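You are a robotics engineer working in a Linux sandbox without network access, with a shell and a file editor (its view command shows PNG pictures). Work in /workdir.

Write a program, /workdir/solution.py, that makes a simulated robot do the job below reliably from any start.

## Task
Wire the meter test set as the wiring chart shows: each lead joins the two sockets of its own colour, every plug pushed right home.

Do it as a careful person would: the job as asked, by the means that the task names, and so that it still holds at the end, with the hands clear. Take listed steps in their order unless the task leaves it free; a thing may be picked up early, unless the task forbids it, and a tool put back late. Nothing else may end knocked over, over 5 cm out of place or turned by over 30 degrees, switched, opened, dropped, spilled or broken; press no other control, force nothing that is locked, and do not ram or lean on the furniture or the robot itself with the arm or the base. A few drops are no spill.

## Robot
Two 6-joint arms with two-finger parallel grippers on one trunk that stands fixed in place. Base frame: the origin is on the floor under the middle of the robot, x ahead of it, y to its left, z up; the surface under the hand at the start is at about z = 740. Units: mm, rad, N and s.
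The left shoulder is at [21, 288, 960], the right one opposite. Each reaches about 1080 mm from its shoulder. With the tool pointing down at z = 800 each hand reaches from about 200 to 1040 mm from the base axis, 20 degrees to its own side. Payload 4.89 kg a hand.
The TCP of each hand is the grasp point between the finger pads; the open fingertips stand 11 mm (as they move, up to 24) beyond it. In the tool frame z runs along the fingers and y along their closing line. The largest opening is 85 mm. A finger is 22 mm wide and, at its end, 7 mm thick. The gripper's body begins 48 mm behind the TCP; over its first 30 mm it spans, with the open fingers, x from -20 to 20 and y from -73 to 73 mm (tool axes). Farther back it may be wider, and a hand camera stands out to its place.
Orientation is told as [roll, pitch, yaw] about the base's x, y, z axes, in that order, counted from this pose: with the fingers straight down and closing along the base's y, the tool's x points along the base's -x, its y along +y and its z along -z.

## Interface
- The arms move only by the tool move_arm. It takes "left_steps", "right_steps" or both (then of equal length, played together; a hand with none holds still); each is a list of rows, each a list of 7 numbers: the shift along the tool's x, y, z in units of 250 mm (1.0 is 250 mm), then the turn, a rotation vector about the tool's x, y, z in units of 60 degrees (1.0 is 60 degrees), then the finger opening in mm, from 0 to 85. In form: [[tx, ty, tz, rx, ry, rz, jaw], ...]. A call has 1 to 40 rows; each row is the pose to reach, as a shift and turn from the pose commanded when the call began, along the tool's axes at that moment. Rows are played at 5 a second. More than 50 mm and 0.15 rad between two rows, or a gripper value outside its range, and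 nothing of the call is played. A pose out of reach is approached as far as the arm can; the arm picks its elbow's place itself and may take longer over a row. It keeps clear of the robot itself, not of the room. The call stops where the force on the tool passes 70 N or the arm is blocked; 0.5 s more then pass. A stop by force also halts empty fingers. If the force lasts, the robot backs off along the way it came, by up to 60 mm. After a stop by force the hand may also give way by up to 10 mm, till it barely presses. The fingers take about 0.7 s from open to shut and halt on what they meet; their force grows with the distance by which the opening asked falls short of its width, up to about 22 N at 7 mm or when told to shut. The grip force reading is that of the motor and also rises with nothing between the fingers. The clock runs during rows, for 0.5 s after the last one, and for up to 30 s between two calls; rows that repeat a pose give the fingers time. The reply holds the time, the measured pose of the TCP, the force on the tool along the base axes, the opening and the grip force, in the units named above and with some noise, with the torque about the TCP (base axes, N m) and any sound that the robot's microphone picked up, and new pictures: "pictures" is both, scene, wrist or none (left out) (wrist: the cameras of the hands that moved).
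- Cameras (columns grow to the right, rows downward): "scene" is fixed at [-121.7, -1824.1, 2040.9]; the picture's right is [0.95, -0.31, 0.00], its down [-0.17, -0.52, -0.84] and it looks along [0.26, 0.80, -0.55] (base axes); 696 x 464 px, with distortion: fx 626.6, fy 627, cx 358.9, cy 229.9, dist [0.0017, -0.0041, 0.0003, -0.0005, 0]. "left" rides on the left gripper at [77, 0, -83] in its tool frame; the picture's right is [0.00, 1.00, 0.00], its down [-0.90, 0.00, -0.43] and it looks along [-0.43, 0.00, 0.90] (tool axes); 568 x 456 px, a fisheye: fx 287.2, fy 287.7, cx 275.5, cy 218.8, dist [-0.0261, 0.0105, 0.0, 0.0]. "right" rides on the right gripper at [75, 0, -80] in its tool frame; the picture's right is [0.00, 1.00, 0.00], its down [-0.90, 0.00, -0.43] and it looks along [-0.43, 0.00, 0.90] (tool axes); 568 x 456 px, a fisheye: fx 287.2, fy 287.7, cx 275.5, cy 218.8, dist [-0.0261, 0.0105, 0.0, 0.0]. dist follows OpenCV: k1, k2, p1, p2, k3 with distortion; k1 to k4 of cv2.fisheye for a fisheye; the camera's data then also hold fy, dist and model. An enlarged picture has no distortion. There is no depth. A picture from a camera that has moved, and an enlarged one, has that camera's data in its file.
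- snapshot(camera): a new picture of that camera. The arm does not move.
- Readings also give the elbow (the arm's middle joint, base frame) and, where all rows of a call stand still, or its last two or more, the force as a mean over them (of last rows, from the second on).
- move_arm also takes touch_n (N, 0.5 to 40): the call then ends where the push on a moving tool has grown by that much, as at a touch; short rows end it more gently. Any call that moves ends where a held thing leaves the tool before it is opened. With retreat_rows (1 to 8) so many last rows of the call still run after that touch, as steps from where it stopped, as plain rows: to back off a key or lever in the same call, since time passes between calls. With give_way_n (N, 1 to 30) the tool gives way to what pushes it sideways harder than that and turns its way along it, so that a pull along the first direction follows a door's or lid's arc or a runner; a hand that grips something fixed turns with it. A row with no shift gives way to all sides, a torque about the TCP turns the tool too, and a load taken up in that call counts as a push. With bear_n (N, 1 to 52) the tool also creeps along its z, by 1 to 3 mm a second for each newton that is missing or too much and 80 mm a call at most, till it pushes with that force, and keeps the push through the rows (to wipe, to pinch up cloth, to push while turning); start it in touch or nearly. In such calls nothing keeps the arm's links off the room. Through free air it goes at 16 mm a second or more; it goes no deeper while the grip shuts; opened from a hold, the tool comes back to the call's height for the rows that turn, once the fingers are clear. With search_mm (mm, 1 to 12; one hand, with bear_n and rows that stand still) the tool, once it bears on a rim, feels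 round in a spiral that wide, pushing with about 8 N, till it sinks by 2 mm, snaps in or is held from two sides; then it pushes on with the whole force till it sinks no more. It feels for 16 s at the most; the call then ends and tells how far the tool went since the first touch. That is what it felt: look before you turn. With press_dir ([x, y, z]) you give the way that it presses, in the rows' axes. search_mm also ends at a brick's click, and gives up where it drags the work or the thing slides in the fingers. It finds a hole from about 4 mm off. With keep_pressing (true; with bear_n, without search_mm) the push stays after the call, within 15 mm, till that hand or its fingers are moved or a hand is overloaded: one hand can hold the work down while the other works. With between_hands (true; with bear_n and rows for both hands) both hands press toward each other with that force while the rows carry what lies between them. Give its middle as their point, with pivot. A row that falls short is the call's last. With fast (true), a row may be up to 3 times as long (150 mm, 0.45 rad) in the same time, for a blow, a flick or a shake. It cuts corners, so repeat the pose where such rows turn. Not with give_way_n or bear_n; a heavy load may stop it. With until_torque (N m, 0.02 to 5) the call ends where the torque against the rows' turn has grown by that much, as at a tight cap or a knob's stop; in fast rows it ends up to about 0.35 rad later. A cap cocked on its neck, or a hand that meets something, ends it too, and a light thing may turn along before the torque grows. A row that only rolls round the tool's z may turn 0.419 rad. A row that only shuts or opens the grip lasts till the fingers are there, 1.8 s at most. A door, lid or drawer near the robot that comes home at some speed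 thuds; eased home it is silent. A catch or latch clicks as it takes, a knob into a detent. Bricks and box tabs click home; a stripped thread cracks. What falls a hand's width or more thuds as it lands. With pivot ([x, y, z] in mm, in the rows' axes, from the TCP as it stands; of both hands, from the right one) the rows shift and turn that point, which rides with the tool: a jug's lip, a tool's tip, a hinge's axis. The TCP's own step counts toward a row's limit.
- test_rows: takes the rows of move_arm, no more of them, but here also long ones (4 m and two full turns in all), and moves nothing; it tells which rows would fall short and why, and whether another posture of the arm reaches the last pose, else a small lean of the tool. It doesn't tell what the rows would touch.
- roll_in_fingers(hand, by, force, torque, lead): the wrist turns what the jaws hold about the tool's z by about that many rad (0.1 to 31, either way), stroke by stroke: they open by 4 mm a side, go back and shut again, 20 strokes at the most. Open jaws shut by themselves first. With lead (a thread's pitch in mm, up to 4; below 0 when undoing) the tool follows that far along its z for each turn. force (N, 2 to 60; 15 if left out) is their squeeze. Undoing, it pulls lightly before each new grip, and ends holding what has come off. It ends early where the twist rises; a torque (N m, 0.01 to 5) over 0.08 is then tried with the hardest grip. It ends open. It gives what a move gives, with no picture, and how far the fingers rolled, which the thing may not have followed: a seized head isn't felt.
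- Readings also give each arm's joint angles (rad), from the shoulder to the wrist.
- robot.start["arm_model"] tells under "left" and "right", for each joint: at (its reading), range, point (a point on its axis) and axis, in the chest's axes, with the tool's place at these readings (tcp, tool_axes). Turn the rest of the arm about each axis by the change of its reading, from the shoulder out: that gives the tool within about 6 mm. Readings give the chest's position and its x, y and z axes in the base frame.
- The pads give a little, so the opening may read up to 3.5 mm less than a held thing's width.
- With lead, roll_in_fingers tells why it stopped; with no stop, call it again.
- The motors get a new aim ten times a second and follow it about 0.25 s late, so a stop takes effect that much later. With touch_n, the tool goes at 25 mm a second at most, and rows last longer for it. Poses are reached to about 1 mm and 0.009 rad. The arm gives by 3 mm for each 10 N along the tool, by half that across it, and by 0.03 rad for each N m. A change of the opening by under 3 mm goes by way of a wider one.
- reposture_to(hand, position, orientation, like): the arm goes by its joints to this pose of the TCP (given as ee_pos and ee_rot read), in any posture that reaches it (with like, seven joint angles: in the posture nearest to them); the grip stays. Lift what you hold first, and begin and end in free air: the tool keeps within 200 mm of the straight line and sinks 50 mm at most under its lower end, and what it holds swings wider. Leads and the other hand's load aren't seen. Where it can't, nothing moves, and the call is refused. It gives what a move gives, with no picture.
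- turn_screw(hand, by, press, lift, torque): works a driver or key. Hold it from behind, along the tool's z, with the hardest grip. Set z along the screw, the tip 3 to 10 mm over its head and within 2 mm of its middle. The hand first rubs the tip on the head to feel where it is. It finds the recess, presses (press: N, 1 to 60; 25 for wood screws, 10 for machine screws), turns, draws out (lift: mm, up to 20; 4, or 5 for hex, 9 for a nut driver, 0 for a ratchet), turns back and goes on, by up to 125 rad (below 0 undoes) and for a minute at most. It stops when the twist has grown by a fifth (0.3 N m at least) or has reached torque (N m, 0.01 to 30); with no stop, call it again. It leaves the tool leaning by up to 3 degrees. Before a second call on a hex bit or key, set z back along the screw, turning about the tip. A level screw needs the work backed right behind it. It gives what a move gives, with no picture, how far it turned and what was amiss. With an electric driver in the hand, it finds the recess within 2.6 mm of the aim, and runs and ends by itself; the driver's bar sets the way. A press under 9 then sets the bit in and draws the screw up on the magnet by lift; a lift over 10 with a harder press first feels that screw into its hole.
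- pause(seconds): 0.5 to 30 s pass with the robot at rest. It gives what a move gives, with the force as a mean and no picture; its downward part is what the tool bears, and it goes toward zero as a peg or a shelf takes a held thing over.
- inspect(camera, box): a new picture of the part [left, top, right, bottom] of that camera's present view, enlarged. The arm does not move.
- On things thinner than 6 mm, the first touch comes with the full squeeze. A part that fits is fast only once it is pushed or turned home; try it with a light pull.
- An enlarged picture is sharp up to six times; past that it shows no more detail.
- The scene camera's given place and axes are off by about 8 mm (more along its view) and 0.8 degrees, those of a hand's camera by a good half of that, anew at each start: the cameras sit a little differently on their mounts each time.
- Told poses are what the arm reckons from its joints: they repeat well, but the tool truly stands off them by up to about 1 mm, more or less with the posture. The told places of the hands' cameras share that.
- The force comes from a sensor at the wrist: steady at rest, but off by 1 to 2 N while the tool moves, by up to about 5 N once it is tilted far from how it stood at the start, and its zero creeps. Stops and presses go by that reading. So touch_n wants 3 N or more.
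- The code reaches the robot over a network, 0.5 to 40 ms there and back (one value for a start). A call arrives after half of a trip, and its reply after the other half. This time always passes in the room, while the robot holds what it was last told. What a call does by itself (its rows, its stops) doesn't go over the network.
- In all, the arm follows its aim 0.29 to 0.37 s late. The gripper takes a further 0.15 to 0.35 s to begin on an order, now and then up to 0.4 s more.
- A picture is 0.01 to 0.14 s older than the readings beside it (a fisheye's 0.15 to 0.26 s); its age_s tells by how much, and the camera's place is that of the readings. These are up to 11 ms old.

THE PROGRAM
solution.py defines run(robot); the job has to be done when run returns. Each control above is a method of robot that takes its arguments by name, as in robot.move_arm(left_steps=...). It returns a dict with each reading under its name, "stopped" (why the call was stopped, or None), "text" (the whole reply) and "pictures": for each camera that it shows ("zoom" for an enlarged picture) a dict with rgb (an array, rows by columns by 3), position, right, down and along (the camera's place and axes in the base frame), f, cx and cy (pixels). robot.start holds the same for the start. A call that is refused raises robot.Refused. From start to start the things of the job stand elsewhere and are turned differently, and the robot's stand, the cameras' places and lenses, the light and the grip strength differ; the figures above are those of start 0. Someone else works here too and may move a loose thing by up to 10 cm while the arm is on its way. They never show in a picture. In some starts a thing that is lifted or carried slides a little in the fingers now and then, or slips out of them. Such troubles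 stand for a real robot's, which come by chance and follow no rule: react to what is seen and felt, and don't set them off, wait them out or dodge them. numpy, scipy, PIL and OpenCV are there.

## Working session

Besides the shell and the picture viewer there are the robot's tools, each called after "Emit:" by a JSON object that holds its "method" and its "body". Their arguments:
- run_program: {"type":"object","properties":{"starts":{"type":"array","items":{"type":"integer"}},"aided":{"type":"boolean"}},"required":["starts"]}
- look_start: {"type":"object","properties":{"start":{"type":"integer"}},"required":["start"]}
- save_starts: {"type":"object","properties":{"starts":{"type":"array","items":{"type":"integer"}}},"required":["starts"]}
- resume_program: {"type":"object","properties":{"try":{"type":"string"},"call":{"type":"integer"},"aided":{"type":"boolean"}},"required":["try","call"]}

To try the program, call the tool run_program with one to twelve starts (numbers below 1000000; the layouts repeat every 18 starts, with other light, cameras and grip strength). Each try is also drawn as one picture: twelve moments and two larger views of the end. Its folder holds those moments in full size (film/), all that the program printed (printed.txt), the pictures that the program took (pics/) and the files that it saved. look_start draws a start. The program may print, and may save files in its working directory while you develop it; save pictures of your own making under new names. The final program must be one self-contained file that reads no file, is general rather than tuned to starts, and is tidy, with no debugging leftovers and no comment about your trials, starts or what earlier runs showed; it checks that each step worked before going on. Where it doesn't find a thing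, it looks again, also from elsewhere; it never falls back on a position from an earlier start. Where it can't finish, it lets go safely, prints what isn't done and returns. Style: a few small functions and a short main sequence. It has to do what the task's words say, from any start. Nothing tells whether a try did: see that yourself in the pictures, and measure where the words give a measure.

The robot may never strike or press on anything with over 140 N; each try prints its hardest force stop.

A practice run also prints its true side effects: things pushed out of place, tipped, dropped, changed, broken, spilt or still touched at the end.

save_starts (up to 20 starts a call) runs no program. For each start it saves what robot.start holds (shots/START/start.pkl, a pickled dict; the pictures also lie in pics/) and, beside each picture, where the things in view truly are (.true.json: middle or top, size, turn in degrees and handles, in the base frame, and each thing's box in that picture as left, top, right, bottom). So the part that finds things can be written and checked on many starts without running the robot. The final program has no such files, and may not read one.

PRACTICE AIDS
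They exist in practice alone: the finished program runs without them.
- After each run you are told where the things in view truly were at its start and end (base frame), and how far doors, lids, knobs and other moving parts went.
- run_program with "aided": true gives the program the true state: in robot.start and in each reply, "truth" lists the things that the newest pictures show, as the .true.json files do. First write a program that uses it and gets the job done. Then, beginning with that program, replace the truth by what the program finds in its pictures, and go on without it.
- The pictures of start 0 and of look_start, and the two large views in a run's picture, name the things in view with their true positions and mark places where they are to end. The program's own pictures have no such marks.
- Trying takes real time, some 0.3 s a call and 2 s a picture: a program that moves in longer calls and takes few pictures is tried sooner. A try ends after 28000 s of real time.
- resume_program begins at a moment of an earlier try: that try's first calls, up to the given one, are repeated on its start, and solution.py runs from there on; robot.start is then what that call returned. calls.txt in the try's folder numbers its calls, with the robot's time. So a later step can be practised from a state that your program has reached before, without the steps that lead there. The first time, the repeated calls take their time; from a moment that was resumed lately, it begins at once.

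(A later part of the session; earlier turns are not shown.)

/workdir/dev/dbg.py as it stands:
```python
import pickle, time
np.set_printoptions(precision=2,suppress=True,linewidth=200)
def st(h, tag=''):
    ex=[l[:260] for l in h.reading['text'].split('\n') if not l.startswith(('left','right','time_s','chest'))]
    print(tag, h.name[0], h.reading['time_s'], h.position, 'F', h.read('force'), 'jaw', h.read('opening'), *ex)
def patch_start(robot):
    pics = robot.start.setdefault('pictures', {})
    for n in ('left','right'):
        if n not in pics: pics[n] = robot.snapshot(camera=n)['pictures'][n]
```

```bash
cd /workdir && ls v2 dev runs && cat v2/build.sh && cat v2/a_base.py v2/b_outline.py v2/c_panels.py
```

```text
dev:
a_panels.py
b_bench.py
base.py
bench.py
c_hand.py
cal0.pkl
cal5.pkl
cam.py
consts.py
core.py
d_main1.py
dbg.py
e1.py
e2.py
e3.py
e4.py
e5.py
e6.py
idx.py
mont.py
show.py
t1.py
t2.py
t3.py
t4.py
t5.py
t6.py
t7.py
util.py

runs:
002_start1
003_start0
004_start1
004_start10
004_start12
004_start13
004_start2
004_start4
004_start5
004_start7
005_start0
005_start5
006_start0
007_start0
008_start0
008_start13
008_start14
008_start5
009_start14

v2:
a_base.py
b_outline.py
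build.sh
c_panels.py
d_bench.py
dbg.py
e_hand.py
f_job.py
t_cal.py
t_map.py
t_seat.py
#!/bin/bash
cd /workdir/v2
if [ "$1" = final ]; then cat a_base.py b_outline.py c_panels.py d_bench.py e_hand.py f_job.py | grep -v '#D$' > ../solution.py
else cat a_base.py b_outline.py c_panels.py d_bench.py e_hand.py f_job.py dbg.py > ../solution.py; fi
python3 -m py_compile ../solution.py && wc -l ../solution.py
"""Wires the meter test set: each lead joins the two sockets of its own colour.

Lengths are in mm and angles in rad, in the base frame. A hand's pose is [x, y, z, yaw, lean, roll].
A panel is [x, y, z, yaw]: the middle of its row of sockets and the way into them.
A plug's own frame starts at the middle of its barrel and has x along the pin.
"""
from collections import namedtuple
from functools import cached_property
from itertools import product

import cv2
import numpy as np
from scipy.optimize import least_squares
from scipy.spatial.transform import Rotation

# The sockets of each instrument from left to right, as on the wiring chart.
CHART = {
    "source": ["brown", "black", "grey", "blue"],
    "meter": ["blue", "brown", "black", "grey", "red", "yellow", "green"],
    "load": ["green", "red", "yellow"],
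}
ORDER = ["brown", "black", "yellow", "blue", "red", "green", "grey"]
PRINT_RGB = {"brown": (135, 78, 42), "black": (32, 32, 32), "grey": (140, 140, 142),
             "blue": (42, 95, 180), "red": (195, 38, 38), "yellow": (220, 190, 40),
             "green": (45, 145, 68), "panel": (180, 178, 170)}
BENCH_RGB = np.float32([0.44, 0.58, 0.68])
# Ranges of hue (degrees), saturation, and lightness as a share of the bench's.
SHADES = {"bench": ((185, 225), (0.27, 0.47), (0, 9)), "blue": ((205, 232), (0.47, 1), (0.3, 9)),
          "green": ((120, 175), (0.33, 1), (0, 9)), "yellow": ((42, 100), (0.25, 1), (0.4, 9)),
          "brown": ((10, 36), (0.25, 1), (0, 9)), "red": ((-35, 10), (0.25, 1), (0, 9)),
          "black": ((-40, 320), (0, 0.29), (0, 0.72)), "grey": ((-40, 320), (0, 0.24), (0.66, 9))}

BENCH_Z, SOCKET_Z, CLEAR_Z, CARRY_Z = 740.0, 783.0, 890.0, 835.0
SOCKET_PITCH, DISC_RADIUS = 34.0, 11.0
PLUG_RADIUS, BARREL_END, PIN_TIP, TETHER = 6.0, 16.0, 32.0, 290.0
FINGER_REACH, PINCH_DEPTH, PINCH_BACK, LEAN = 24.0, 21.5, 4.0, 0.15
WRIST_OFFSET, MIN_SPAN, MAX_SPAN, MAX_TWIST = 134.0, 230.0, 890.0, 2.9

AHEAD, LEFT, UP = np.eye(3)
CUBE = np.array(list(product((-1.0, 1.0), repeat=3)))
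TOOL_DOWN = np.diag([-1.0, 1.0, -1.0])

Socket = namedtuple("Socket", "instrument colour")
Find = namedtuple("Find", "score place yaw")
Box = namedtuple("Box", "middle yaw half")
Held = namedtuple("Held", "tip lean")
SOCKETS = [Socket(name, colour) for name, colours in CHART.items() for colour in colours]


class NotDone(Exception):
    """The job can't go on."""


# ---- Geometry

def heading(yaw):
    return np.array([np.cos(yaw), np.sin(yaw), 0.0])


def leftward(yaw):
    return heading(yaw + np.pi / 2)


def level_axes(yaw):
    return np.array([heading(yaw), leftward(yaw), UP]).T


def tool_axes(yaw, lean, roll=0.0):
    """Fingers down, swung forward by lean and sideways by roll, the whole turned by yaw."""
    return Rotation.from_euler("yxz", [-lean, roll, yaw]).as_matrix() @ TOOL_DOWN


def posed(place, yaw=0.0, lean=0.0, roll=0.0, point=(0, 0, 0)):
    """The hand's pose that brings this point of the tool to the place."""
    return np.r_[place - tool_axes(yaw, lean, roll) @ point, yaw, lean, roll]


def shifted(pose, shift):
    return np.r_[pose[:3] + shift, pose[3:]]


def distance(a, b):
    return np.linalg.norm(a[..., :2] - b[..., :2], axis=-1)


def plane_grid(origin, first, second, half_first, half_second, step):
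    a = np.arange(-half_first, half_first + step / 2, step)
    b = np.arange(-half_second, half_second + step / 2, step)
    return origin + a[:, None, None] * first + b[None, :, None] * second


def socket_offsets(name):
    count = len(CHART[name])
    return ((count - 1) / 2 - np.arange(count)) * SOCKET_PITCH


def socket_places(name, panel):
    return panel[:3] + socket_offsets(name)[:, None] * leftward(panel[3])


def panel_corners(name, panel):
    return panel[:3] + (CUBE * [10, socket_offsets(name)[0] + 30, 25]) @ level_axes(panel[3]).T


class View:
    """A picture with its camera's pose, corrected by the mount's error (shift, turn)."""

    def __init__(self, picture, mount=np.zeros(6)):
        self.picture = picture
        told = np.array([picture[k] for k in ("right", "down", "along")], float).T
        self.position = np.array(picture["position"], float) + told @ mount[:3]
        self.axes = told @ Rotation.from_rotvec(mount[3:]).as_matrix()
        self.focal = np.array([picture["f"], picture.get("fy", picture["f"])])
        self.centre = np.array([picture["cx"], picture["cy"]])

    @cached_property
    def log_rgb(self):
        return np.log(self.picture["rgb"].astype(np.float32) + 20)

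    @cached_property
    def edges(self):
        """Thin edges, each as the cosine and sine of twice the direction across it."""
        down, right = np.gradient(cv2.GaussianBlur(self.log_rgb, (0, 0), 1.3), axis=(0, 1))
        thin = cv2.Canny(np.int16(right * 1e4), np.int16(down * 1e4), 60, 100, L2gradient=True) > 0
        doubled = ((right + 1j * down) ** 2).sum(2)
        doubled = thin * doubled / (np.abs(doubled) + 0.012 ** 2)
        return np.float32(np.dstack([doubled.real, doubled.imag]))

    def project(self, points):
        q = (np.asarray(points, float) - self.position) @ self.axes
        if self.picture.get("model") == "fisheye":
            off = np.maximum(np.hypot(q[..., 0], q[..., 1]), 1e-9)
            angle = np.arctan2(off, q[..., 2])
            scale = angle * np.polyval([*self.picture["dist"][3::-1], 1.0], angle ** 2) / off
        else:
            scale = 1 / np.maximum(q[..., 2], 1e-3)
        return q[..., :2] * scale[..., None] * self.focal + self.centre

    def sample(self, grid):
        """Log colours where this grid of points appears; NaN outside the picture."""
        pixels = np.float32(self.project(grid))
        return cv2.remap(self.log_rgb, pixels, None, cv2.INTER_LINEAR, borderValue=[np.nan] * 3)


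# ---- Fitting known outlines to the edges in a picture

def arc(x, y, radius, sweep, count):
    angles = np.linspace(-sweep, sweep, count)
    return np.c_[np.full(count, x), y + radius * np.sin(angles), radius * np.cos(angles)]


def plug_outline(pin=True):
    """Boot, barrel's ends and pin, as they show from above and behind."""
    flanks = [(-25.5, 2.6, -21, 3.2, 6), (-15.5, 6, -12.5, 6, 3)]
    flanks += [(24, 1.9, 30, 1.9, 7)] if pin else [(-9, 5.5, 5, 5.5, 7)]
    lines = [np.linspace([x0, side * r0, 0], [x1, side * r1, 0], count)
             for x0, r0, x1, r1, count in flanks for side in (-1, 1)]
    lines += [arc(-26, 0, 2.5, 1.2, 7), arc(-16, 0, 6, 2.3, 29), arc(16, 0, 6, 1.1, 19)]
    return lines + [arc(31.8, 0, 1.3, 1.0, 7)] * pin


def fit_outline(view, lines, origin, axes, spread):
    """The score, shift and (pitch, yaw) of the outline's best match, by a search that narrows down.

    The shift and turn are in the outline's own axes; spread tells how far off each may be.
    """
    starts, ends = (np.concatenate([line[part] for line in lines]) for part in (slice(-1), slice(1, None)))
    strokes = (view.project(origin + ends @ axes.T) - view.project(origin + starts @ axes.T)) @ [1, 1j]
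    wanted = -(strokes / np.abs(strokes)) ** 2
    pixels_per_mm = view.focal[0] / ((origin - view.position) @ view.axes[:, 2])
    random = np.random.default_rng(0)
    guesses = random.normal(0, spread, (8000, 5))
    for blur in np.geomspace(0.35, 0.12, 9):
        sigma = max(blur * pixels_per_mm, 1.0)
        turns = Rotation.from_euler("yz", guesses[:, 3:]).as_matrix().transpose(0, 2, 1)
        points = origin + ((starts + ends) / 2 @ turns + guesses[:, None, :3]) @ axes.T
        edges = cv2.GaussianBlur(view.edges, (0, 0), sigma) * sigma * 2.5
        seen = cv2.remap(edges, np.float32(view.project(points)), None, cv2.INTER_LINEAR)
        scores = np.clip(seen[..., 0] * wanted.real + seen[..., 1] * wanted.imag, 0, 1).mean(1)
        best = guesses[np.argsort(scores)[-40:]]
        a, b, c = best[random.integers(40, size=(3, 1000))]
        jitter = random.normal(0, spread, (1000, 5)) * blur / 8
        guesses = np.r_[best, a + (b - c) * random.random((1000, 1)) + jitter]
    return scores.max(), best[-10:, :3].mean(0), best[-10:, 3:].mean(0)


# ---- Seeing the panels

def match_panel(view, name, around, half_x, half_y):
    """How well the best place near `around` shows this instrument's row of colours, and that panel."""
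    along = socket_offsets(name)
    gaps = np.r_[along + SOCKET_PITCH / 2, along[-1] - SOCKET_PITCH / 2]
    offsets = np.r_[along - 4, along + 4, gaps]
    wanted = np.log(np.array([PRINT_RGB[c] for c in CHART[name] * 2 + ["panel"] * len(gaps)]) + 20.0)
    wanted = (wanted - wanted.mean(0)).astype(np.float32)
    step, best = 2.0, (-1.0, None)
    shifts = np.round((offsets - offsets.min()) / step).astype(int)
    for yaw in np.radians(np.arange(-30, 31, 2)):
        grid = plane_grid(around, heading(yaw), leftward(yaw), half_x, half_y + offsets.max(), step)
        image = cv2.GaussianBlur(view.sample(grid), (5, 5), 0)
        width = image.shape[1] - shifts.max()
        seen = np.stack([image[:, s:s + width] for s in shifts])
        seen -= seen.mean(0)
        score = np.einsum("kijc,kc->ij", seen, wanted) / np.linalg.norm(wanted)
        score = np.nan_to_num(score / np.sqrt(np.einsum("kijc,kijc->ij", seen, seen) + 0.3))
        i, j = np.unravel_index(score.argmax(), score.shape)
        if score[i, j] > best[0]:
            best = (score[i, j], np.r_[grid[i, j] - offsets.min() * leftward(yaw), yaw])
    return best


def sight_sockets(view, name, panel):
    """Pixel places of the sockets that this view shows clearly, by their number in the row."""
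    _, panel = match_panel(view, name, panel[:3], 30, 20)
    axes, pixels = level_axes(panel[3]), {}
    for k, place in enumerate(socket_places(name, panel)):
        score, shift, _ = fit_outline(view, [arc(0, 0, DISC_RADIUS, np.pi, 41)], place, axes, [0, 3, 4, 0, 0])
        if score > 0.4:
            pixels[k] = view.project(place + axes @ shift)
    return pixels


def adjust(sightings, mount, panels):
    """The camera's mount error and the panels that best explain the (picture, name, pixels) sightings."""
    def misfit(x):
        out = [x[:3] / 20, x[3:6] * 5, (x[6:] - start[6:]) / 200]
        for picture, name, pixels in sightings:
            view, panel = View(picture, x[:6]), x[6:].reshape(-1, 4)[list(panels).index(name)]
            places = socket_places(name, panel)[list(pixels)]
            size = np.linalg.norm(places - view.position, axis=1, keepdims=True) / picture["f"]
            out.append(((view.project(places) - list(pixels.values())) * size).ravel())
        return np.concatenate(out)

    start = np.concatenate([mount, *panels.values()])
    fit = least_squares(misfit, start, loss="soft_l1", f_scale=0.3, x_scale="jac")
    return fit.x[:6], dict(zip(panels, fit.x[6:].reshape(-1, 4))), np.median(np.abs(fit.fun[len(start):]))


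def measure_panel(view, socket, panel):
    """The panel as the discs round this socket show it; None if they are not where expected."""
    offsets = socket_offsets(socket.instrument)
    own = offsets[CHART[socket.instrument].index(socket.colour)]
    discs = [arc(0, y, DISC_RADIUS, np.pi, 25) for y in offsets - own if abs(y) < 2.5 * SOCKET_PITCH]
    place, axes = panel[:3] + own * leftward(panel[3]), level_axes(panel[3])
    score, shift, (_, turn) = fit_outline(view, discs, place, axes, [3, 2.5, 0, 0, 0.025])
    yaw = panel[3] + turn
    LOG.append(score)  #D
    return np.r_[place + axes @ shift - own * leftward(yaw), yaw] if score > 0.3 else None


def seat_gap(view, place, yaw):
    """How far the plug in this socket stands out from home; None if no plug shows there."""
    middle, way = place - heading(yaw) * (BARREL_END + 3), heading(yaw)
    side = np.cross(view.position - middle, way)
    side /= np.linalg.norm(side)
    axes = np.array([way, side, np.cross(way, side)]).T
    score, shift, _ = fit_outline(view, plug_outline(pin=False), middle, axes, [5, 0.4, 0, 0, 0.02])
    LOG.append(score)  #D
    return 3 - shift[0] if score > 0.4 else None
```

```bash
cd /workdir && cat v2/d_bench.py v2/e_hand.py
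```

```text
# ---- Seeing the leads on the bench

# Zones (shade, weight, back, front, inner, outer) to either side of a plug's or a cable's axis.
PLUG_ZONES = [("own", 0.55, -15, 15, 2.5, 5.2), ("own", 0.15, -15, 15, 0, 2.5), ("own", 0.2, -35, -17, 0, 1.8),
              ("own", -0.4, -15, 15, 7, 10), ("own", -0.15, -30, -19, 5, 9), ("own", -0.25, 19, 28, 3, 7),
              ("own", -0.25, 24, 44, 0, 2.2), ("bench", 0.1, -15, 15, 7.5, 11), ("bench", -0.4, -15, 15, 0, 5),
              ("bench", -0.15, 20, 30, 0, 1.2)]
CABLE_ZONES = [("own", 1.0, -12, 12, 0, 1.3), ("clutter", -2.0, -13, 13, 3.5, 15)]


def zone_kernel(zones, yaw, step):
    x, y = np.mgrid[-45:45 + step / 2:step, -45:45 + step / 2:step]
    along, across = x * np.cos(yaw) + y * np.sin(yaw), np.abs(y * np.cos(yaw) - x * np.sin(yaw))
    kernel = np.zeros(x.shape, np.float32)
    for _, weight, back, front, inner, outer in zones:
        depth = np.minimum.reduce([along - back, front - along, across - (inner or -step), outer - across])
        inside = np.clip(depth / step + 0.5, 0, 1)
        kernel += weight * inside / inside.sum()
    return kernel


class BenchMap:
    """A level grid at the height of a lying plug, with a mask for each shade that the view shows on it."""

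    def __init__(self, view, grid, hidden):
        self.grid, self.step = grid, grid[1, 0, 0] - grid[0, 0, 0]
        log_rgb = view.sample(grid)
        seen = ~np.isnan(log_rgb[..., 0]) & ~hidden
        rgb, blueness = np.exp(np.nan_to_num(log_rgb, nan=3.0)) - 19.5, log_rgb[..., 2] - log_rgb[..., 0]
        if seen.any():
            typical = np.percentile(blueness[seen], 70, method="nearest")
            rgb *= BENCH_RGB / np.median(rgb[seen & (np.abs(blueness - typical) < 0.06)], axis=0)
        hue, saturation, light = cv2.split(cv2.cvtColor(rgb, cv2.COLOR_RGB2HSV))
        hue[hue > 320] -= 360

        def within(ranges):
            tests = [(low <= v) & (v <= high) for v, (low, high) in zip((hue, saturation, light), ranges)]
            return np.float32(seen & np.all(tests, axis=0))

        bench = within(SHADES["bench"])
        light = light * self.mean(bench, 50) / (self.mean(bench * light, 50) + 1e-3)
        top = np.zeros_like(bench)
        if (bare := cv2.findNonZero(np.uint8(self.mean(bench, 9) > 0.99))) is not None:
            cv2.fillConvexPoly(top, cv2.convexHull(bare), 1)
        self.masks = {shade: within(ranges) * top for shade, ranges in SHADES.items()}
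        self.masks["clutter"] = 1 - self.masks["bench"]

    def mean(self, image, width):
        return cv2.blur(image, (int(width / self.step) | 1,) * 2)

    def match(self, zones, colour, yaws, least):
        """The places and directions that show these zones, the best first."""
        scores = np.zeros((len(yaws), *self.grid.shape[:2]), np.float32)
        for (k, yaw), shade in product(enumerate(yaws), {zone[0] for zone in zones}):
            kernel = zone_kernel([zone for zone in zones if zone[0] == shade], yaw, self.step)
            mask = self.masks[colour if shade == "own" else shade]
            scores[k] += cv2.filter2D(mask, -1, kernel, borderType=cv2.BORDER_CONSTANT)
        best, finds = scores.max(0), []
        while best.max() > least:
            i, j = np.unravel_index(best.argmax(), best.shape)
            finds.append(Find(float(best[i, j]), self.grid[i, j], yaws[scores[:, i, j].argmax()]))
            offsets = np.abs((self.grid - self.grid[i, j]) @ level_axes(finds[-1].yaw))
            best[(offsets[..., 0] < 30) & (offsets[..., 1] < 10)] = 0
        return finds

    def room(self, place, yaw):
        """How far the bench is bare to the left and right of a plug's axis, over a finger's width."""
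        across = np.arange(PLUG_RADIUS + 1.5, 20, 0.5)
        along = place + np.arange(-11.0, 12.5, 0.5)[:, None, None] * heading(yaw)
        widths = []
        for side in (1, -1):
            cells = (along + side * across[:, None] * leftward(yaw) - self.grid[0, 0]) / self.step
            bare = cv2.remap(self.masks["bench"], np.float32(cells[..., 1::-1]), None, cv2.INTER_LINEAR)
            widths.append(across[np.argmax(np.r_[bare.mean(0)[:-1] < 0.9, True])])
        return np.array(widths)


def hidden_cells(view, hand, grid, boxes):
    """Where the fingers or the boxes stand between the camera and the grid."""
    sight = (grid - view.position) @ hand.axes
    edge = np.array([14.0, 0.0, FINGER_REACH]) - (view.position - hand.position) @ hand.axes
    hidden = np.uint8(sight[..., 0] * edge[2] < sight[..., 2] * edge[0])
    for box in boxes:
        rays = box.middle + (CUBE * (box.half + 2)) @ level_axes(box.yaw).T - view.position
        shadow = view.position + rays * (grid[0, 0, 2] - view.position[2]) / rays[:, 2:]
        cells = (shadow - grid[0, 0])[:, 1::-1] / (grid[1, 0, 0] - grid[0, 0, 0])
        cv2.fillConvexPoly(hidden, cv2.convexHull(np.int32(cells)), 1)
    return hidden > 0


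# ---- The hands

def hand_shape(opening):
    """Points on the gripper and its camera, in the tool frame."""
    depths = np.arange(-110, FINGER_REACH + 1, 2.0)
    wide = np.interp(depths, [-110, -65, -45, -27, -13, 0, 24], [45, 66, 56, 35, 20, 13, 7])
    wide += np.interp(depths, [-65, -27], [0, opening / 2])
    thick = np.interp(depths, [-90, -75, -20, -12], [38, 20, 20, 11])
    rim = np.array([(x, y) for x in np.linspace(-1, 1, 5) for y in np.linspace(-1, 1, 9)])
    gripper = [np.c_[rim * [x, y], np.full(len(rim), z)] for x, y, z in zip(thick, wide, depths)]
    camera = np.array(list(product(range(45, 106, 10), range(-25, 26, 10), range(-115, -54, 10))))
    return np.concatenate([*gripper, camera])


def clearance(pose, opening, boxes):
    """About how far the hand stays from the nearest of the boxes; below zero where it cuts into one."""
    points = pose[:3] + hand_shape(opening) @ tool_axes(*pose[3:]).T
    return min((np.abs((points - box.middle) @ level_axes(box.yaw)) - box.half).max(1).min() for box in boxes)


class Hand:
    """One arm with its gripper and camera, and the panels as that camera places them."""

    def __init__(self, robot, name):
        self.robot, self.name, self.reading = robot, name, robot.start
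        self.side = 1 if name == "left" else -1
        self.base = np.add(robot.start["chest position"], robot.start["arm_model"][name]["point"][0])
        self.jaw, self.mount, self.panels = 20.0, np.zeros(6), {}
        self.aim, self.aim_axes = self.position, self.axes
        self.pinch = np.array([0.0, 0.0, PINCH_DEPTH])
        self.lens = dict(robot.start["pictures"][name])
        camera = View(self.lens)
        self.camera_position = (camera.position - self.position) @ self.axes
        self.camera_axes = self.axes.T @ camera.axes

    def read(self, what):
        return np.array(self.reading[f"{self.name}_{what}"], float)

    @property
    def position(self):
        return self.read("ee_pos")

    @property
    def axes(self):
        return Rotation.from_euler("xyz", self.read("ee_rot")).as_matrix() @ TOOL_DOWN

    @property
    def pose(self):
        back, roll, yaw = Rotation.from_matrix(self.aim_axes @ TOOL_DOWN).as_euler("yxz")
        return self.unwound(np.r_[self.aim, yaw, -back, roll])

    def span(self, place):
        return distance(place, self.base)

    def bearing(self, place):
        """The direction in which the arm's links lie when the hand is there."""
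        x, y = place[:2] - self.base[:2]
        return np.arctan2(y, x) + self.side * np.arcsin(min(1.0, WRIST_OFFSET / self.span(place)))

    def twist(self, pose):
        """How far the last joint is turned from its middle."""
        return (pose[3] - self.bearing(pose) + np.pi) % (2 * np.pi) - np.pi

    def unwound(self, pose):
        return np.r_[pose[:3], self.bearing(pose) + self.twist(pose), pose[4:]]

    def reaches(self, pose):
        return MIN_SPAN < self.span(pose) < MAX_SPAN and abs(self.twist(pose)) < MAX_TWIST

    def row(self, pose):
        turn = Rotation.from_matrix(self.aim_axes.T @ tool_axes(*pose[3:])).as_rotvec()
        return [*((pose[:3] - self.aim) @ self.aim_axes / 250).tolist(), *(turn * 3 / np.pi).tolist(), self.jaw]

    def play(self, rows, **options):
        self.reading = self.robot.move_arm(**{f"{self.name}_steps": rows}, **options)
        note_call(self)  #D

    def follow(self, position, axes):
        """Keeps track of the commanded pose, from which the next rows count."""
        turn = Rotation.from_matrix(axes.T @ self.axes).as_rotvec()
        self.aim = position + 0.3 * (self.position - position)
        self.aim_axes = axes @ Rotation.from_rotvec(turn * (1 if np.linalg.norm(turn) > 0.03 else 0.3)).as_matrix()

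    def move(self, *path, step=45.0, hold=0, **options):
        """Follows the poses and then holds still for some rows; tells whether the hand got there."""
        poses = [self.pose]
        for goal in map(self.unwound, path):
            change = goal - poses[-1]
            count = int(max(np.linalg.norm(change[:3]) / step, np.linalg.norm(change[3:]) / 0.13)) + 1
            poses += list(np.linspace(poses[-1], goal, count + 1)[1:])
        poses += poses[-1:] * hold
        for first in range(1, len(poses), 40):
            part = poses[first:first + 40]
            self.play([self.row(pose) for pose in part], **options)
            arrived = not self.reading["stopped"] and np.linalg.norm(self.position - part[-1][:3]) < 8
            self.follow(part[-1][:3] if arrived else self.position, tool_axes(*part[-1][3:]))
            if not arrived:
                log("short", self.name, self.position - part[-1][:3]) if not self.reading["stopped"] else 0  #D
                return False
        return True

    def travel(self, *path, hold=0):
        """Moves the empty hand, first drawing it back along its fingers and up over the instruments."""
        here = self.pose
        if here[2] < CLEAR_Z - 25:
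            back = shifted(here, self.axes[:, 2] * -25)
            path = (back, np.r_[back[:2], CLEAR_Z - 15, back[3:]], *path)
        return self.move(*path, hold=hold)

    def park(self):
        self.travel(posed(self.base + [320, self.side * 80, 140]))

    def grip(self, opening):
        self.jaw = float(opening)
        self.play([[0.0] * 6 + [self.jaw]])
        self.follow(self.position, self.aim_axes)

    def lower(self, pose):
        """Sinks straight down on to what is under the fingers at about that pose, and eases off."""
        if self.move(shifted(pose, UP * 14), step=5, touch_n=6):
            self.move(shifted(pose, UP * -3), step=3, touch_n=3)
        self.move(shifted(self.pose, UP * 0.7))

    def push(self, way, force, **search):
        """Pushes the held plug that way with that force; tells whether it was heard to snap in."""
        self.play([[0.0] * 6 + [self.jaw]] * 5, bear_n=force, press_dir=(way @ self.aim_axes).tolist(), **search)
        self.follow(self.position, self.aim_axes)
        return "snap" in self.reading["text"]

    def facing(self, target, reach, yaw, lean):
        """The pose from which the camera has the target in the middle of its picture."""
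        return posed(target, yaw, lean, point=self.camera_position + self.camera_axes[:, 2] * reach)

    def look(self, points=None):
        """The camera's whole picture, or an enlarged one that takes in these points."""
        if points is None:
            return View(self.robot.snapshot(camera=self.name)["pictures"][self.name], self.mount)
        right, down, along = (self.axes @ self.camera_axes).T
        lens = dict(self.lens, position=self.position + self.axes @ self.camera_position,
                    right=right, down=down, along=along)
        pixels = View(lens, self.mount).project(points)
        size = np.array(lens["rgb"].shape[1::-1])
        low = np.clip(pixels.min(0), 0, size - 40)
        high = np.clip(pixels.max(0), low + 40, size)
        box = [int(v) for v in (*low, *high)]
        return View(self.robot.inspect(camera=self.name, box=box)["pictures"]["zoom"], self.mount)

    def see_plug(self):
        """Where the pin's tip is in the tool frame and the lean that levels the plug; None if none is well held."""
        if not 9 < self.read("opening") < 17:
            log("no plug, jaw", self.read("opening"))  #D
            return None
        to_tool = tool_axes(0, LEAN).T
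        middle, axes = self.position + self.axes @ (self.pinch + to_tool[:, 0] * PINCH_BACK), self.axes @ to_tool
        view = self.look(middle + (CUBE * [41, 8, 4]) @ axes.T)
        score, shift, (pitch, yaw) = fit_outline(view, plug_outline(), middle, axes, [3.5, 0.8, 2.5, 0.09, 0.01])
        log("held %.2f" % score, shift, "p%.0f jaw %.1f" % (np.degrees(pitch), self.read("opening")), self.read("force"))  #D
        if score < 0.45 or abs(pitch) > 0.25 or abs(shift[0]) > 11:
            return None
        along = Rotation.from_euler("yz", [pitch, yaw]).apply(AHEAD)
        tip = self.pinch + to_tool @ (AHEAD * PINCH_BACK + shift + along * PIN_TIP)
        self.pinch[1] += shift[1]
        return Held(tip, LEAN + pitch)
```

```bash
cd /workdir && cat v2/f_job.py v2/dbg.py
```

```text
# ---- The job

class Job:
    """Both hands, of which one works while the other is parked, and what is known of the sockets."""

    def __init__(self, robot):
        self.hands = [Hand(robot, "left"), Hand(robot, "right")]
        self.hand = self.hands[1]
        self.gaps = {}
        self.snapped = set()
        self.bench = None
        self.last_y = None

    def use(self, hand):
        if hand is not self.hand:
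            self.hand.park()
        self.hand = hand
        return hand

    def hands_for(self, *places):
        """The hands in the order in which they suit work at these places."""
        return sorted(self.hands, key=lambda hand: max(map(hand.span, places)) - 120 * (hand is self.hand))

    def locate(self, socket):
        """The socket's place and the yaw of the way into it."""
        panel = self.hand.panels[socket.instrument]
        return socket_places(socket.instrument, panel)[CHART[socket.instrument].index(socket.colour)], panel[3]

    def front(self):
        return min(socket_places(name, panel)[:, 0].min() for name, panel in self.hand.panels.items())

    def instruments(self, but=None):
        return [Box(p[:3] + heading(p[3]) * 60 + UP * 8, p[3], np.array([60, socket_offsets(name)[0] + 22, 52]))
                for name, p in self.hand.panels.items() if name != but]

    def obstacles(self):
        plugs = [Box(place - heading(yaw) * 22, yaw, np.array([22, 7, 7])) for place, yaw in map(self.locate, self.gaps)]
        return self.instruments() + plugs

    def is_home(self, socket):
        return self.gaps.get(socket, np.inf) < (1.0 if socket in self.snapped else 0.2)

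    # Finding the instruments

    def find_panels(self):
        """The panels' rough poses, looked for from several places if need be."""
        hand, found = self.use(self.hands[0]), {}
        for x, y in ((470, 100), (470, -60), (580, 220), (380, 100), (580, -20)):
            hand.travel(posed(np.array([x, y, 1000.0]), 0, 0.6), hold=1)
            view = hand.look()
            for name, offset in (("meter", 0), ("source", 235), ("load", -215)):
                if "meter" in found:
                    around = found["meter"][:3] + leftward(found["meter"][3]) * offset
                    score, panel = match_panel(view, name, around, 150, 150)
                else:
                    score, panel = match_panel(view, name, np.array([x + 250, y - 60, SOCKET_Z]), 220, 240)
                log(name, "%.2f" % score, end=" ")  #D
                if score > 0.78:
                    found.setdefault(name, panel)
            if len(found) == len(CHART):
                return found
        return None

    def calibrate(self, hand, panels):
        """Views the panels from several sides, to learn their poses and how the camera really sits."""
        near, middle, far = list(CHART)[::hand.side]
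        sightings = []
        for name, reach, turn, lean in ((near, 200, -0.6, 0.55), (near, 260, 0, 0.05), (near, 200, 0.6, 0.55),
                                        (middle, 280, 0.4, 0.6), (middle, 230, 0, 0.1), (middle, 200, -0.5, 0.5),
                                        (far, 330, 0, 0.5)):
            self.use(hand).travel(hand.facing(panels[name][:3], reach, panels[name][3] + turn, lean), hold=2)
            view = hand.look(panel_corners(name, panels[name]))
            if pixels := sight_sockets(view, name, panels[name]):
                sightings.append((view.picture, name, pixels))
        if len(sightings) < 5:
            return False
        hand.mount, hand.panels, misfit = adjust(sightings, hand.mount, panels)
        log(hand.name, [len(s[2]) for s in sightings], hand.mount[:3], "%.2f" % misfit, *hand.panels.values())  #D
        return misfit < 0.4

    def find_instruments(self):
        for _ in range(3):
            panels = self.find_panels()
            if panels and all(self.calibrate(hand, panels) for hand in self.hands):
                return
        raise NotDone("the instruments' panels can't be made out")

    def check_panel(self, socket):
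        """Looks at the panel round the socket and takes over its pose; returns the view, or None if it has gone."""
        hand, (place, yaw) = self.hand, self.locate(socket)
        view = hand.look(place + (CUBE * [26, 80, 10] - AHEAD * 22) @ level_axes(yaw).T)
        panel = measure_panel(view, socket, hand.panels[socket.instrument])
        log("panel %.2f" % LOG[-1], None if panel is None else (panel - hand.panels[socket.instrument])[[0, 1, 3]] * [1, 1, 57], end=" ")  #D
        if panel is None:
            return None
        hand.panels[socket.instrument] = panel
        return view

    # Finding the plugs

    def map_bench(self, middle, half_x, half_y, step):
        grid = plane_grid(np.r_[middle[:2], BENCH_Z + PLUG_RADIUS], AHEAD, LEFT, half_x, half_y, step)
        view = self.hand.look(grid[[0, -1, len(grid) // 2, len(grid) // 2], [grid.shape[1] // 2] * 2 + [0, -1]])
        return BenchMap(view, grid, hidden_cells(view, self.hand, grid, self.obstacles()))

    def survey(self, colour, failures):
        """Looks over the bench, part by part, till a loose plug of this colour shows; the best first."""
        x, y = self.hand.panels["meter"][:2] - [170, 0]
        first = y if self.last_y is None else self.last_y
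        others = [y + offset + 50 * np.sin(2 * failures) for offset in (0, 330, -350)]
        best = (-1, None, [])
        for part in [first] + sorted((y for y in others if abs(y - first) > 90), key=lambda y: abs(y - first)):
            middle = np.array([x, part, 1060.0])
            hand = self.use(self.hand if self.hand.span(middle) < 760 else self.hands_for(middle)[0])
            hand.travel(posed(middle + AHEAD * 30), hold=1)
            bench = self.map_bench(middle, 185, 210, 1.0)
            plugs = bench.match(PLUG_ZONES, colour, np.radians(np.arange(0, 360, 10)), 0.45)
            merit = plugs[0].score if plugs else min(0.4, bench.masks[colour].mean())
            log("S", hand.name[0], int(part), [("%.2f" % p.score, *map(int, p.place[:2]), int(np.degrees(p.yaw))) for p in plugs[:3]], end=" ")  #D
            if merit > best[0]:
                best = (merit, bench, plugs)
            if merit > 0.72:
                break
        _, self.bench, plugs = best
        self.last_y = self.bench.grid[0, :, 1].mean()
        return [plug for plug in plugs[:2] if plug.score > plugs[0].score - 0.2]

    def look_closely(self, find, zones, colour):
        """Hovers over a find; returns the same thing more exactly (or None) and the map that shows it."""
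        self.hand.travel(posed(np.r_[(find.place + heading(find.yaw) * 50)[:2], CLEAR_Z], find.yaw), hold=2)
        bench = self.map_bench(find.place, 62, 62, 0.5)
        finds = bench.match(zones, colour, find.yaw + np.radians(np.arange(-20, 21, 2.5)), 0.45)
        return max(finds, key=lambda f: f.score - distance(f.place, find.place) / 80, default=None), bench

    # Moving things on the bench

    def pinch_pose(self, hand, place, yaw):
        return posed(np.r_[place[:2], BENCH_Z + PLUG_RADIUS - 1], yaw, LEAN, point=hand.pinch)

    def can_pinch(self, hand, place, yaw):
        pose = self.pinch_pose(hand, place, yaw)
        return hand.reaches(pose) and clearance(pose, 20, self.obstacles()) > 3

    def pinch(self, place, yaw, opening):
        hand = self.hand
        pose, hand.jaw = self.pinch_pose(hand, place, yaw), float(opening)
        if not hand.move(np.r_[pose[:2], CLEAR_Z - 15, pose[3:]], shifted(pose, UP * 24)):
            return False
        hand.lower(pose)
        log("down %.1f open %.0f" % (hand.position[2] - pose[2], opening), end=" ")  #D
        hand.grip(0)
        return True

    def set_down(self, socket, height):
        """Takes what the hand holds to a bare spot before the socket, and lets go of it there."""
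        hand, grid = self.hand, self.bench.grid
        here, goal = hand.pose, self.locate(socket)[0] - AHEAD * 230
        cost = distance(grid, goal) + 2500 * self.bench.mean(self.bench.masks["clutter"], 75)
        cost += 10 * np.maximum(grid[..., 0] - (self.front() - 180), 0) + 10 * np.maximum(80 - distance(grid, here), 0)
        cost += 10 * np.maximum(hand.span(grid) - (MAX_SPAN - 20), 0)
        for other in self.gaps:
            if other.colour == socket.colour:
                cost += 10 * np.maximum(distance(grid, self.locate(other)[0]) - TETHER, 0)
        pose = self.pinch_pose(hand, grid[np.unravel_index(cost.argmin(), cost.shape)], here[3])
        if not hand.reaches(pose):
            pose[3] -= np.sign(hand.twist(pose)) * 0.5
        log("set down", pose[:2], end=" ")  #D
        level = max(here[2], pose[2] + height)
        hand.move(np.r_[here[:2], level, here[3:]], np.r_[pose[:2], level, pose[3:]], step=5, touch_n=7)
        below = self.pinch_pose(hand, hand.position + hand.axes @ hand.pinch, hand.pose[3])
        if clearance(below, 20, self.obstacles()) > 0:
            hand.move(shifted(below, UP * 5), step=5, touch_n=5)
        hand.grip(20)

    def drag_clear(self, socket, plug):
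        """Pinches the lead's cable where it lies free, near the plug if that shows, and draws it into the open."""
        spots = self.bench.match(CABLE_ZONES, socket.colour, np.radians(np.arange(0, 180, 10)), 0.6)
        fixed = [self.locate(other)[0] for other in self.gaps if other.colour == socket.colour]
        if plug:
            spots.sort(key=lambda spot: distance(spot.place, plug.place - heading(plug.yaw) * 55) - 60 * spot.score)
        elif fixed:
            spots.sort(key=lambda spot: -distance(spot.place, fixed[0]))
        for spot in spots:
            for hand, yaw in product(self.hands_for(spot.place), (spot.yaw, spot.yaw - np.pi)):
                if self.can_pinch(hand, spot.place, yaw):
                    self.use(hand)
                    found, _ = self.look_closely(spot._replace(yaw=yaw), CABLE_ZONES, socket.colour)
                    log("DRAG", hand.name[0], spot.place[:2], found and ("%.2f" % found.score, found.place[:2]), end=" ")  #D
                    if found and self.can_pinch(hand, found.place, found.yaw) and self.pinch(found.place, found.yaw, 12):
                        self.set_down(socket, 25)
                        return True
                    return False
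        log("no cable spot", len(spots))  #D
        return False

    def pick(self, plug, socket, insist):
        """Takes the plug up by its barrel. One that is hemmed in is drawn clear instead, unless told to insist."""
        hand = self.hand
        found, bench = self.look_closely(plug, PLUG_ZONES, socket.colour)
        log("| H", hand.name[0], found and ("%.2f" % found.score, found.place[:2] - plug.place[:2], int(np.degrees(found.yaw - plug.yaw))), end=" ")  #D
        if found is None or not self.can_pinch(hand, found.place, found.yaw):
            return None
        places = [found.place - heading(found.yaw) * (PINCH_BACK + more) for more in (0, 4, -4)]
        place = max(places, key=lambda place: min(bench.room(place, found.yaw).min(), 16.5))
        room = bench.room(place, found.yaw)
        log("room", room, end=" ")  #D
        if room.min() < 15 and not insist and self.drag_clear(socket, found):
            return None
        left, right = np.clip(room - 8, 7.5, 10.5)
        if self.hand is not hand or not self.pinch(place + leftward(found.yaw) * (left - right) / 2, found.yaw, left + right):
            return None
        hand.move(np.r_[hand.pose[:2], CARRY_Z, hand.pose[3:]], step=20, hold=1)
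        return self.check_hold(socket)

    def check_hold(self, socket):
        held = self.hand.see_plug()
        if held is None:
            self.give_back(socket)
        return held

    def give_back(self, socket):
        """Empties the hand, laying whatever it holds on the bench."""
        if self.hand.read("opening") > 1.5:
            self.set_down(socket, 50)
        else:
            self.hand.grip(20)

    # Plugging in

    def plug_pose(self, socket, held, depth):
        """The pose that has the held pin this deep in the socket, rolled away from a neighbouring instrument."""
        (place, yaw), others = self.locate(socket), self.instruments(but=socket.instrument)
        roll = max((0, 0.15, -0.15, 0.3, -0.3, 0.45, -0.45), key=lambda roll: min(6, clearance(
            posed(place + heading(yaw) * (PIN_TIP - BARREL_END), yaw, held.lean, roll, held.tip), 20, others)))
        return posed(place + heading(yaw) * depth, yaw, held.lean, roll, held.tip)

    def square_hold(self, hand):
        return Held(hand.pinch + tool_axes(0, LEAN)[0] * (PINCH_BACK + PIN_TIP), LEAN)

    def carry(self, socket, held):
        """Brings the plug before its socket, a little too high, so that the camera sees the panel past the fingers."""
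        hand, (place, yaw) = self.hand, self.locate(socket)
        here = hand.pose
        before = posed(place - heading(yaw) * 20 + UP * 58, yaw, LEAN + 0.1, point=held.tip)
        away = np.r_[min(here[0], self.front() - 70), here[1:]]
        return hand.move(away, shifted(before, -heading(yaw) * 55 - UP * 18), before, step=30, hold=2)

    def insert(self, socket):
        """Sets the pin into the socket, feeling for the hole, and pushes; tells whether it went in."""
        hand, held = self.hand, self.square_hold(self.hand)
        way = heading(self.locate(socket)[1])
        for search in (3, 5, 7):
            if not hand.move(self.plug_pose(socket, held, -12), step=5, hold=2, touch_n=12):
                log("BLOCKED", hand.read("force"))  #D
            if (held := hand.see_plug()) is None:
                return False
            mouth = self.plug_pose(socket, held, -1)
            if not hand.move(self.plug_pose(socket, held, -6), mouth, step=5, touch_n=12):
                log("BLOCKED2", hand.read("force"))  #D
                continue
            snapped = hand.push(way, 12, search_mm=search)
            log("search", (hand.position - mouth[:3]) @ level_axes(self.locate(socket)[1]), snapped, "roll %.2f" % mouth[5], end=" ")  #D
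            if snapped or (hand.position - mouth[:3]) @ way > 6:
                self.seat(socket, 15, snapped)
                return True
        return False

    def seat(self, socket, force, snapped=False):
        """Pushes the plug that is in the socket as far as it goes, lets go, and looks at it."""
        if self.hand.push(heading(self.locate(socket)[1]), force) or snapped:
            self.snapped.add(socket)
        self.hand.grip(20)
        self.inspect(socket)

    def inspect(self, socket):
        """Looks whether there is a plug in the socket and how far it stands out."""
        for _ in range(2):
            place, yaw = self.locate(socket)
            over = posed(place - heading(yaw) * 25 + UP * 90, yaw, LEAN)
            self.use(self.hand if self.hand.reaches(over) else self.hands_for(place)[0]).travel(over, hold=2)
            if view := self.check_panel(socket):
                break
            self.find_instruments()
        else:
            raise NotDone(f"the {socket.instrument}'s panel can't be made out")
        self.gaps[socket] = seat_gap(view, *self.locate(socket))
        log("gap %.2f" % LOG[-1], self.gaps[socket] and round(self.gaps[socket], 1), "snap" * (socket in self.snapped))  #D
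        if self.gaps[socket] is None:
            del self.gaps[socket]
            self.snapped.discard(socket)

    def press_home(self, socket):
        """Takes a fresh grip on a plug that stands out of its socket and pushes again, harder each time."""
        for force in (15, 18, 22):
            if socket not in self.gaps or self.is_home(socket):
                return
            log("PRESS", force, end=" ")  #D
            hand = self.hand
            pose = self.plug_pose(socket, self.square_hold(hand), PIN_TIP - BARREL_END - self.gaps[socket])
            hand.move(shifted(pose, tool_axes(*pose[3:])[:, 2] * -28))
            hand.move(pose, step=5, touch_n=6)
            hand.grip(0)
            self.seat(socket, force)

    # One lead

    def choose(self, plugs, sockets):
        """A plug, a socket for it and a hand that reaches both; free plugs near the panels come first."""
        def rank(plug):
            return self.bench.room(plug.place - heading(plug.yaw) * PINCH_BACK, plug.yaw).min() < 15, -plug.place[0]

        for plug in sorted(plugs, key=rank):
            for socket in sorted(sockets, key=lambda socket: distance(self.locate(socket)[0], plug.place)):
                place, yaw = self.locate(socket)
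                for hand in self.hands_for(plug.place, place):
                    if self.can_pinch(hand, plug.place, plug.yaw) and hand.reaches(posed(place, yaw)):
                        return plug, socket, hand
        return None

    def plug_in(self, sockets, failures):
        """One attempt at getting a plug into one of these sockets; returns the socket if it is filled."""
        plugs = self.survey(sockets[0].colour, failures)
        choice = self.choose(plugs, sockets)
        if choice is None or failures % 3 == 2:
            self.drag_clear(sockets[0], plugs[0] if plugs else None)
            return None
        plug, socket, hand = choice
        self.use(hand)
        if (held := self.pick(plug, socket, insist=failures % 3 == 1)) is None:
            return None
        place, _ = self.locate(socket)
        self.last_y = np.clip(plug.place[1], place[1] - 250, place[1] + 250)
        log("  ->", socket.instrument, end=" ")  #D
        in_place = self.carry(socket, held) and self.check_panel(socket)
        if not in_place or not self.insert(socket):
            self.give_back(socket)
        if not in_place:
            self.inspect(socket)
        self.press_home(socket)
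        return socket if socket in self.gaps else None

    def wire(self, colour):
        failures = 0
        while failures < 9 and (sockets := [s for s in SOCKETS if s.colour == colour and s not in self.gaps]):
            log("\n" + colour.upper(), failures, "t%d" % self.hand.reading["time_s"], "c%d" % CALLS[0], end=" ")  #D
            failures = 0 if self.plug_in(sockets, failures) else failures + 1

    def check_all(self):
        """Looks at every socket, pushes loose plugs home, and tells whether all are."""
        for socket in SOCKETS:
            self.inspect(socket)
            self.press_home(socket)
        return all(map(self.is_home, SOCKETS))


def run(robot):
    job = Job(robot)
    try:
        job.find_instruments()
        for _ in range(3):
            for colour in ORDER:
                job.wire(colour)
            if job.check_all():
                break
    except (NotDone, robot.Refused) as reason:
        print("Stopped:", reason)
    job.hand.park()
    for socket in SOCKETS:
        if not job.is_home(socket):
            print(f"Not done: the {socket.colour} plug is not home in the {socket.instrument}.")
import time, pickle, io, traceback
np.set_printoptions(precision=1, suppress=True, linewidth=200)
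LOG, CALLS, OUT, EVENTS = [], [0], open("log.txt", "w"), []
def log(*a, end="\n"):
    print(*a, end=end, file=OUT, flush=True)
def note_call(h):
    t = h.reading["text"]; s = h.reading["stopped"]
    if "heard" in t and "heard: snap\n" not in t + "\n": log("[heard%s]" % t.split("heard")[1].split("\n")[0][:40], end=" ")
    if s and not any(k in s for k in ("it sank", "touch", "grown")): log("[%s]" % s[:110], end=" ")
_run = run
def run(robot):
    pics = robot.start.setdefault("pictures", {})
    for n in ("left", "right"):
        if n not in pics: pics[n] = robot.snapshot(camera=n)["pictures"][n]
    class Counted:
        start, Refused = robot.start, robot.Refused
        def __getattr__(self, name):
            def call(**k):
                CALLS[0] += 1
                return getattr(robot, name)(**k)
            return call
    wire = Job.plug_in
    def plug_in(self, sockets, failures):
        pickle.dump(dict(hand=self.hands.index(self.hand), gaps={tuple(k): v for k, v in self.gaps.items()}, snapped=[tuple(k) for k in self.snapped], last_y=self.last_y,
                         hands=[dict(mount=h.mount, panels=h.panels, pinch=h.pinch) for h in self.hands]), open("state%d.pkl" % CALLS[0], "wb"))
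        r = wire(self, sockets, failures)
        if r is None: EVENTS.append(sockets[0].colour)
        return r
    Job.plug_in = plug_in
    try: _run(Counted())
    except Exception: log(traceback.format_exc()); print(traceback.format_exc()[-600:])
    print("retries:", " ".join(EVENTS))
```

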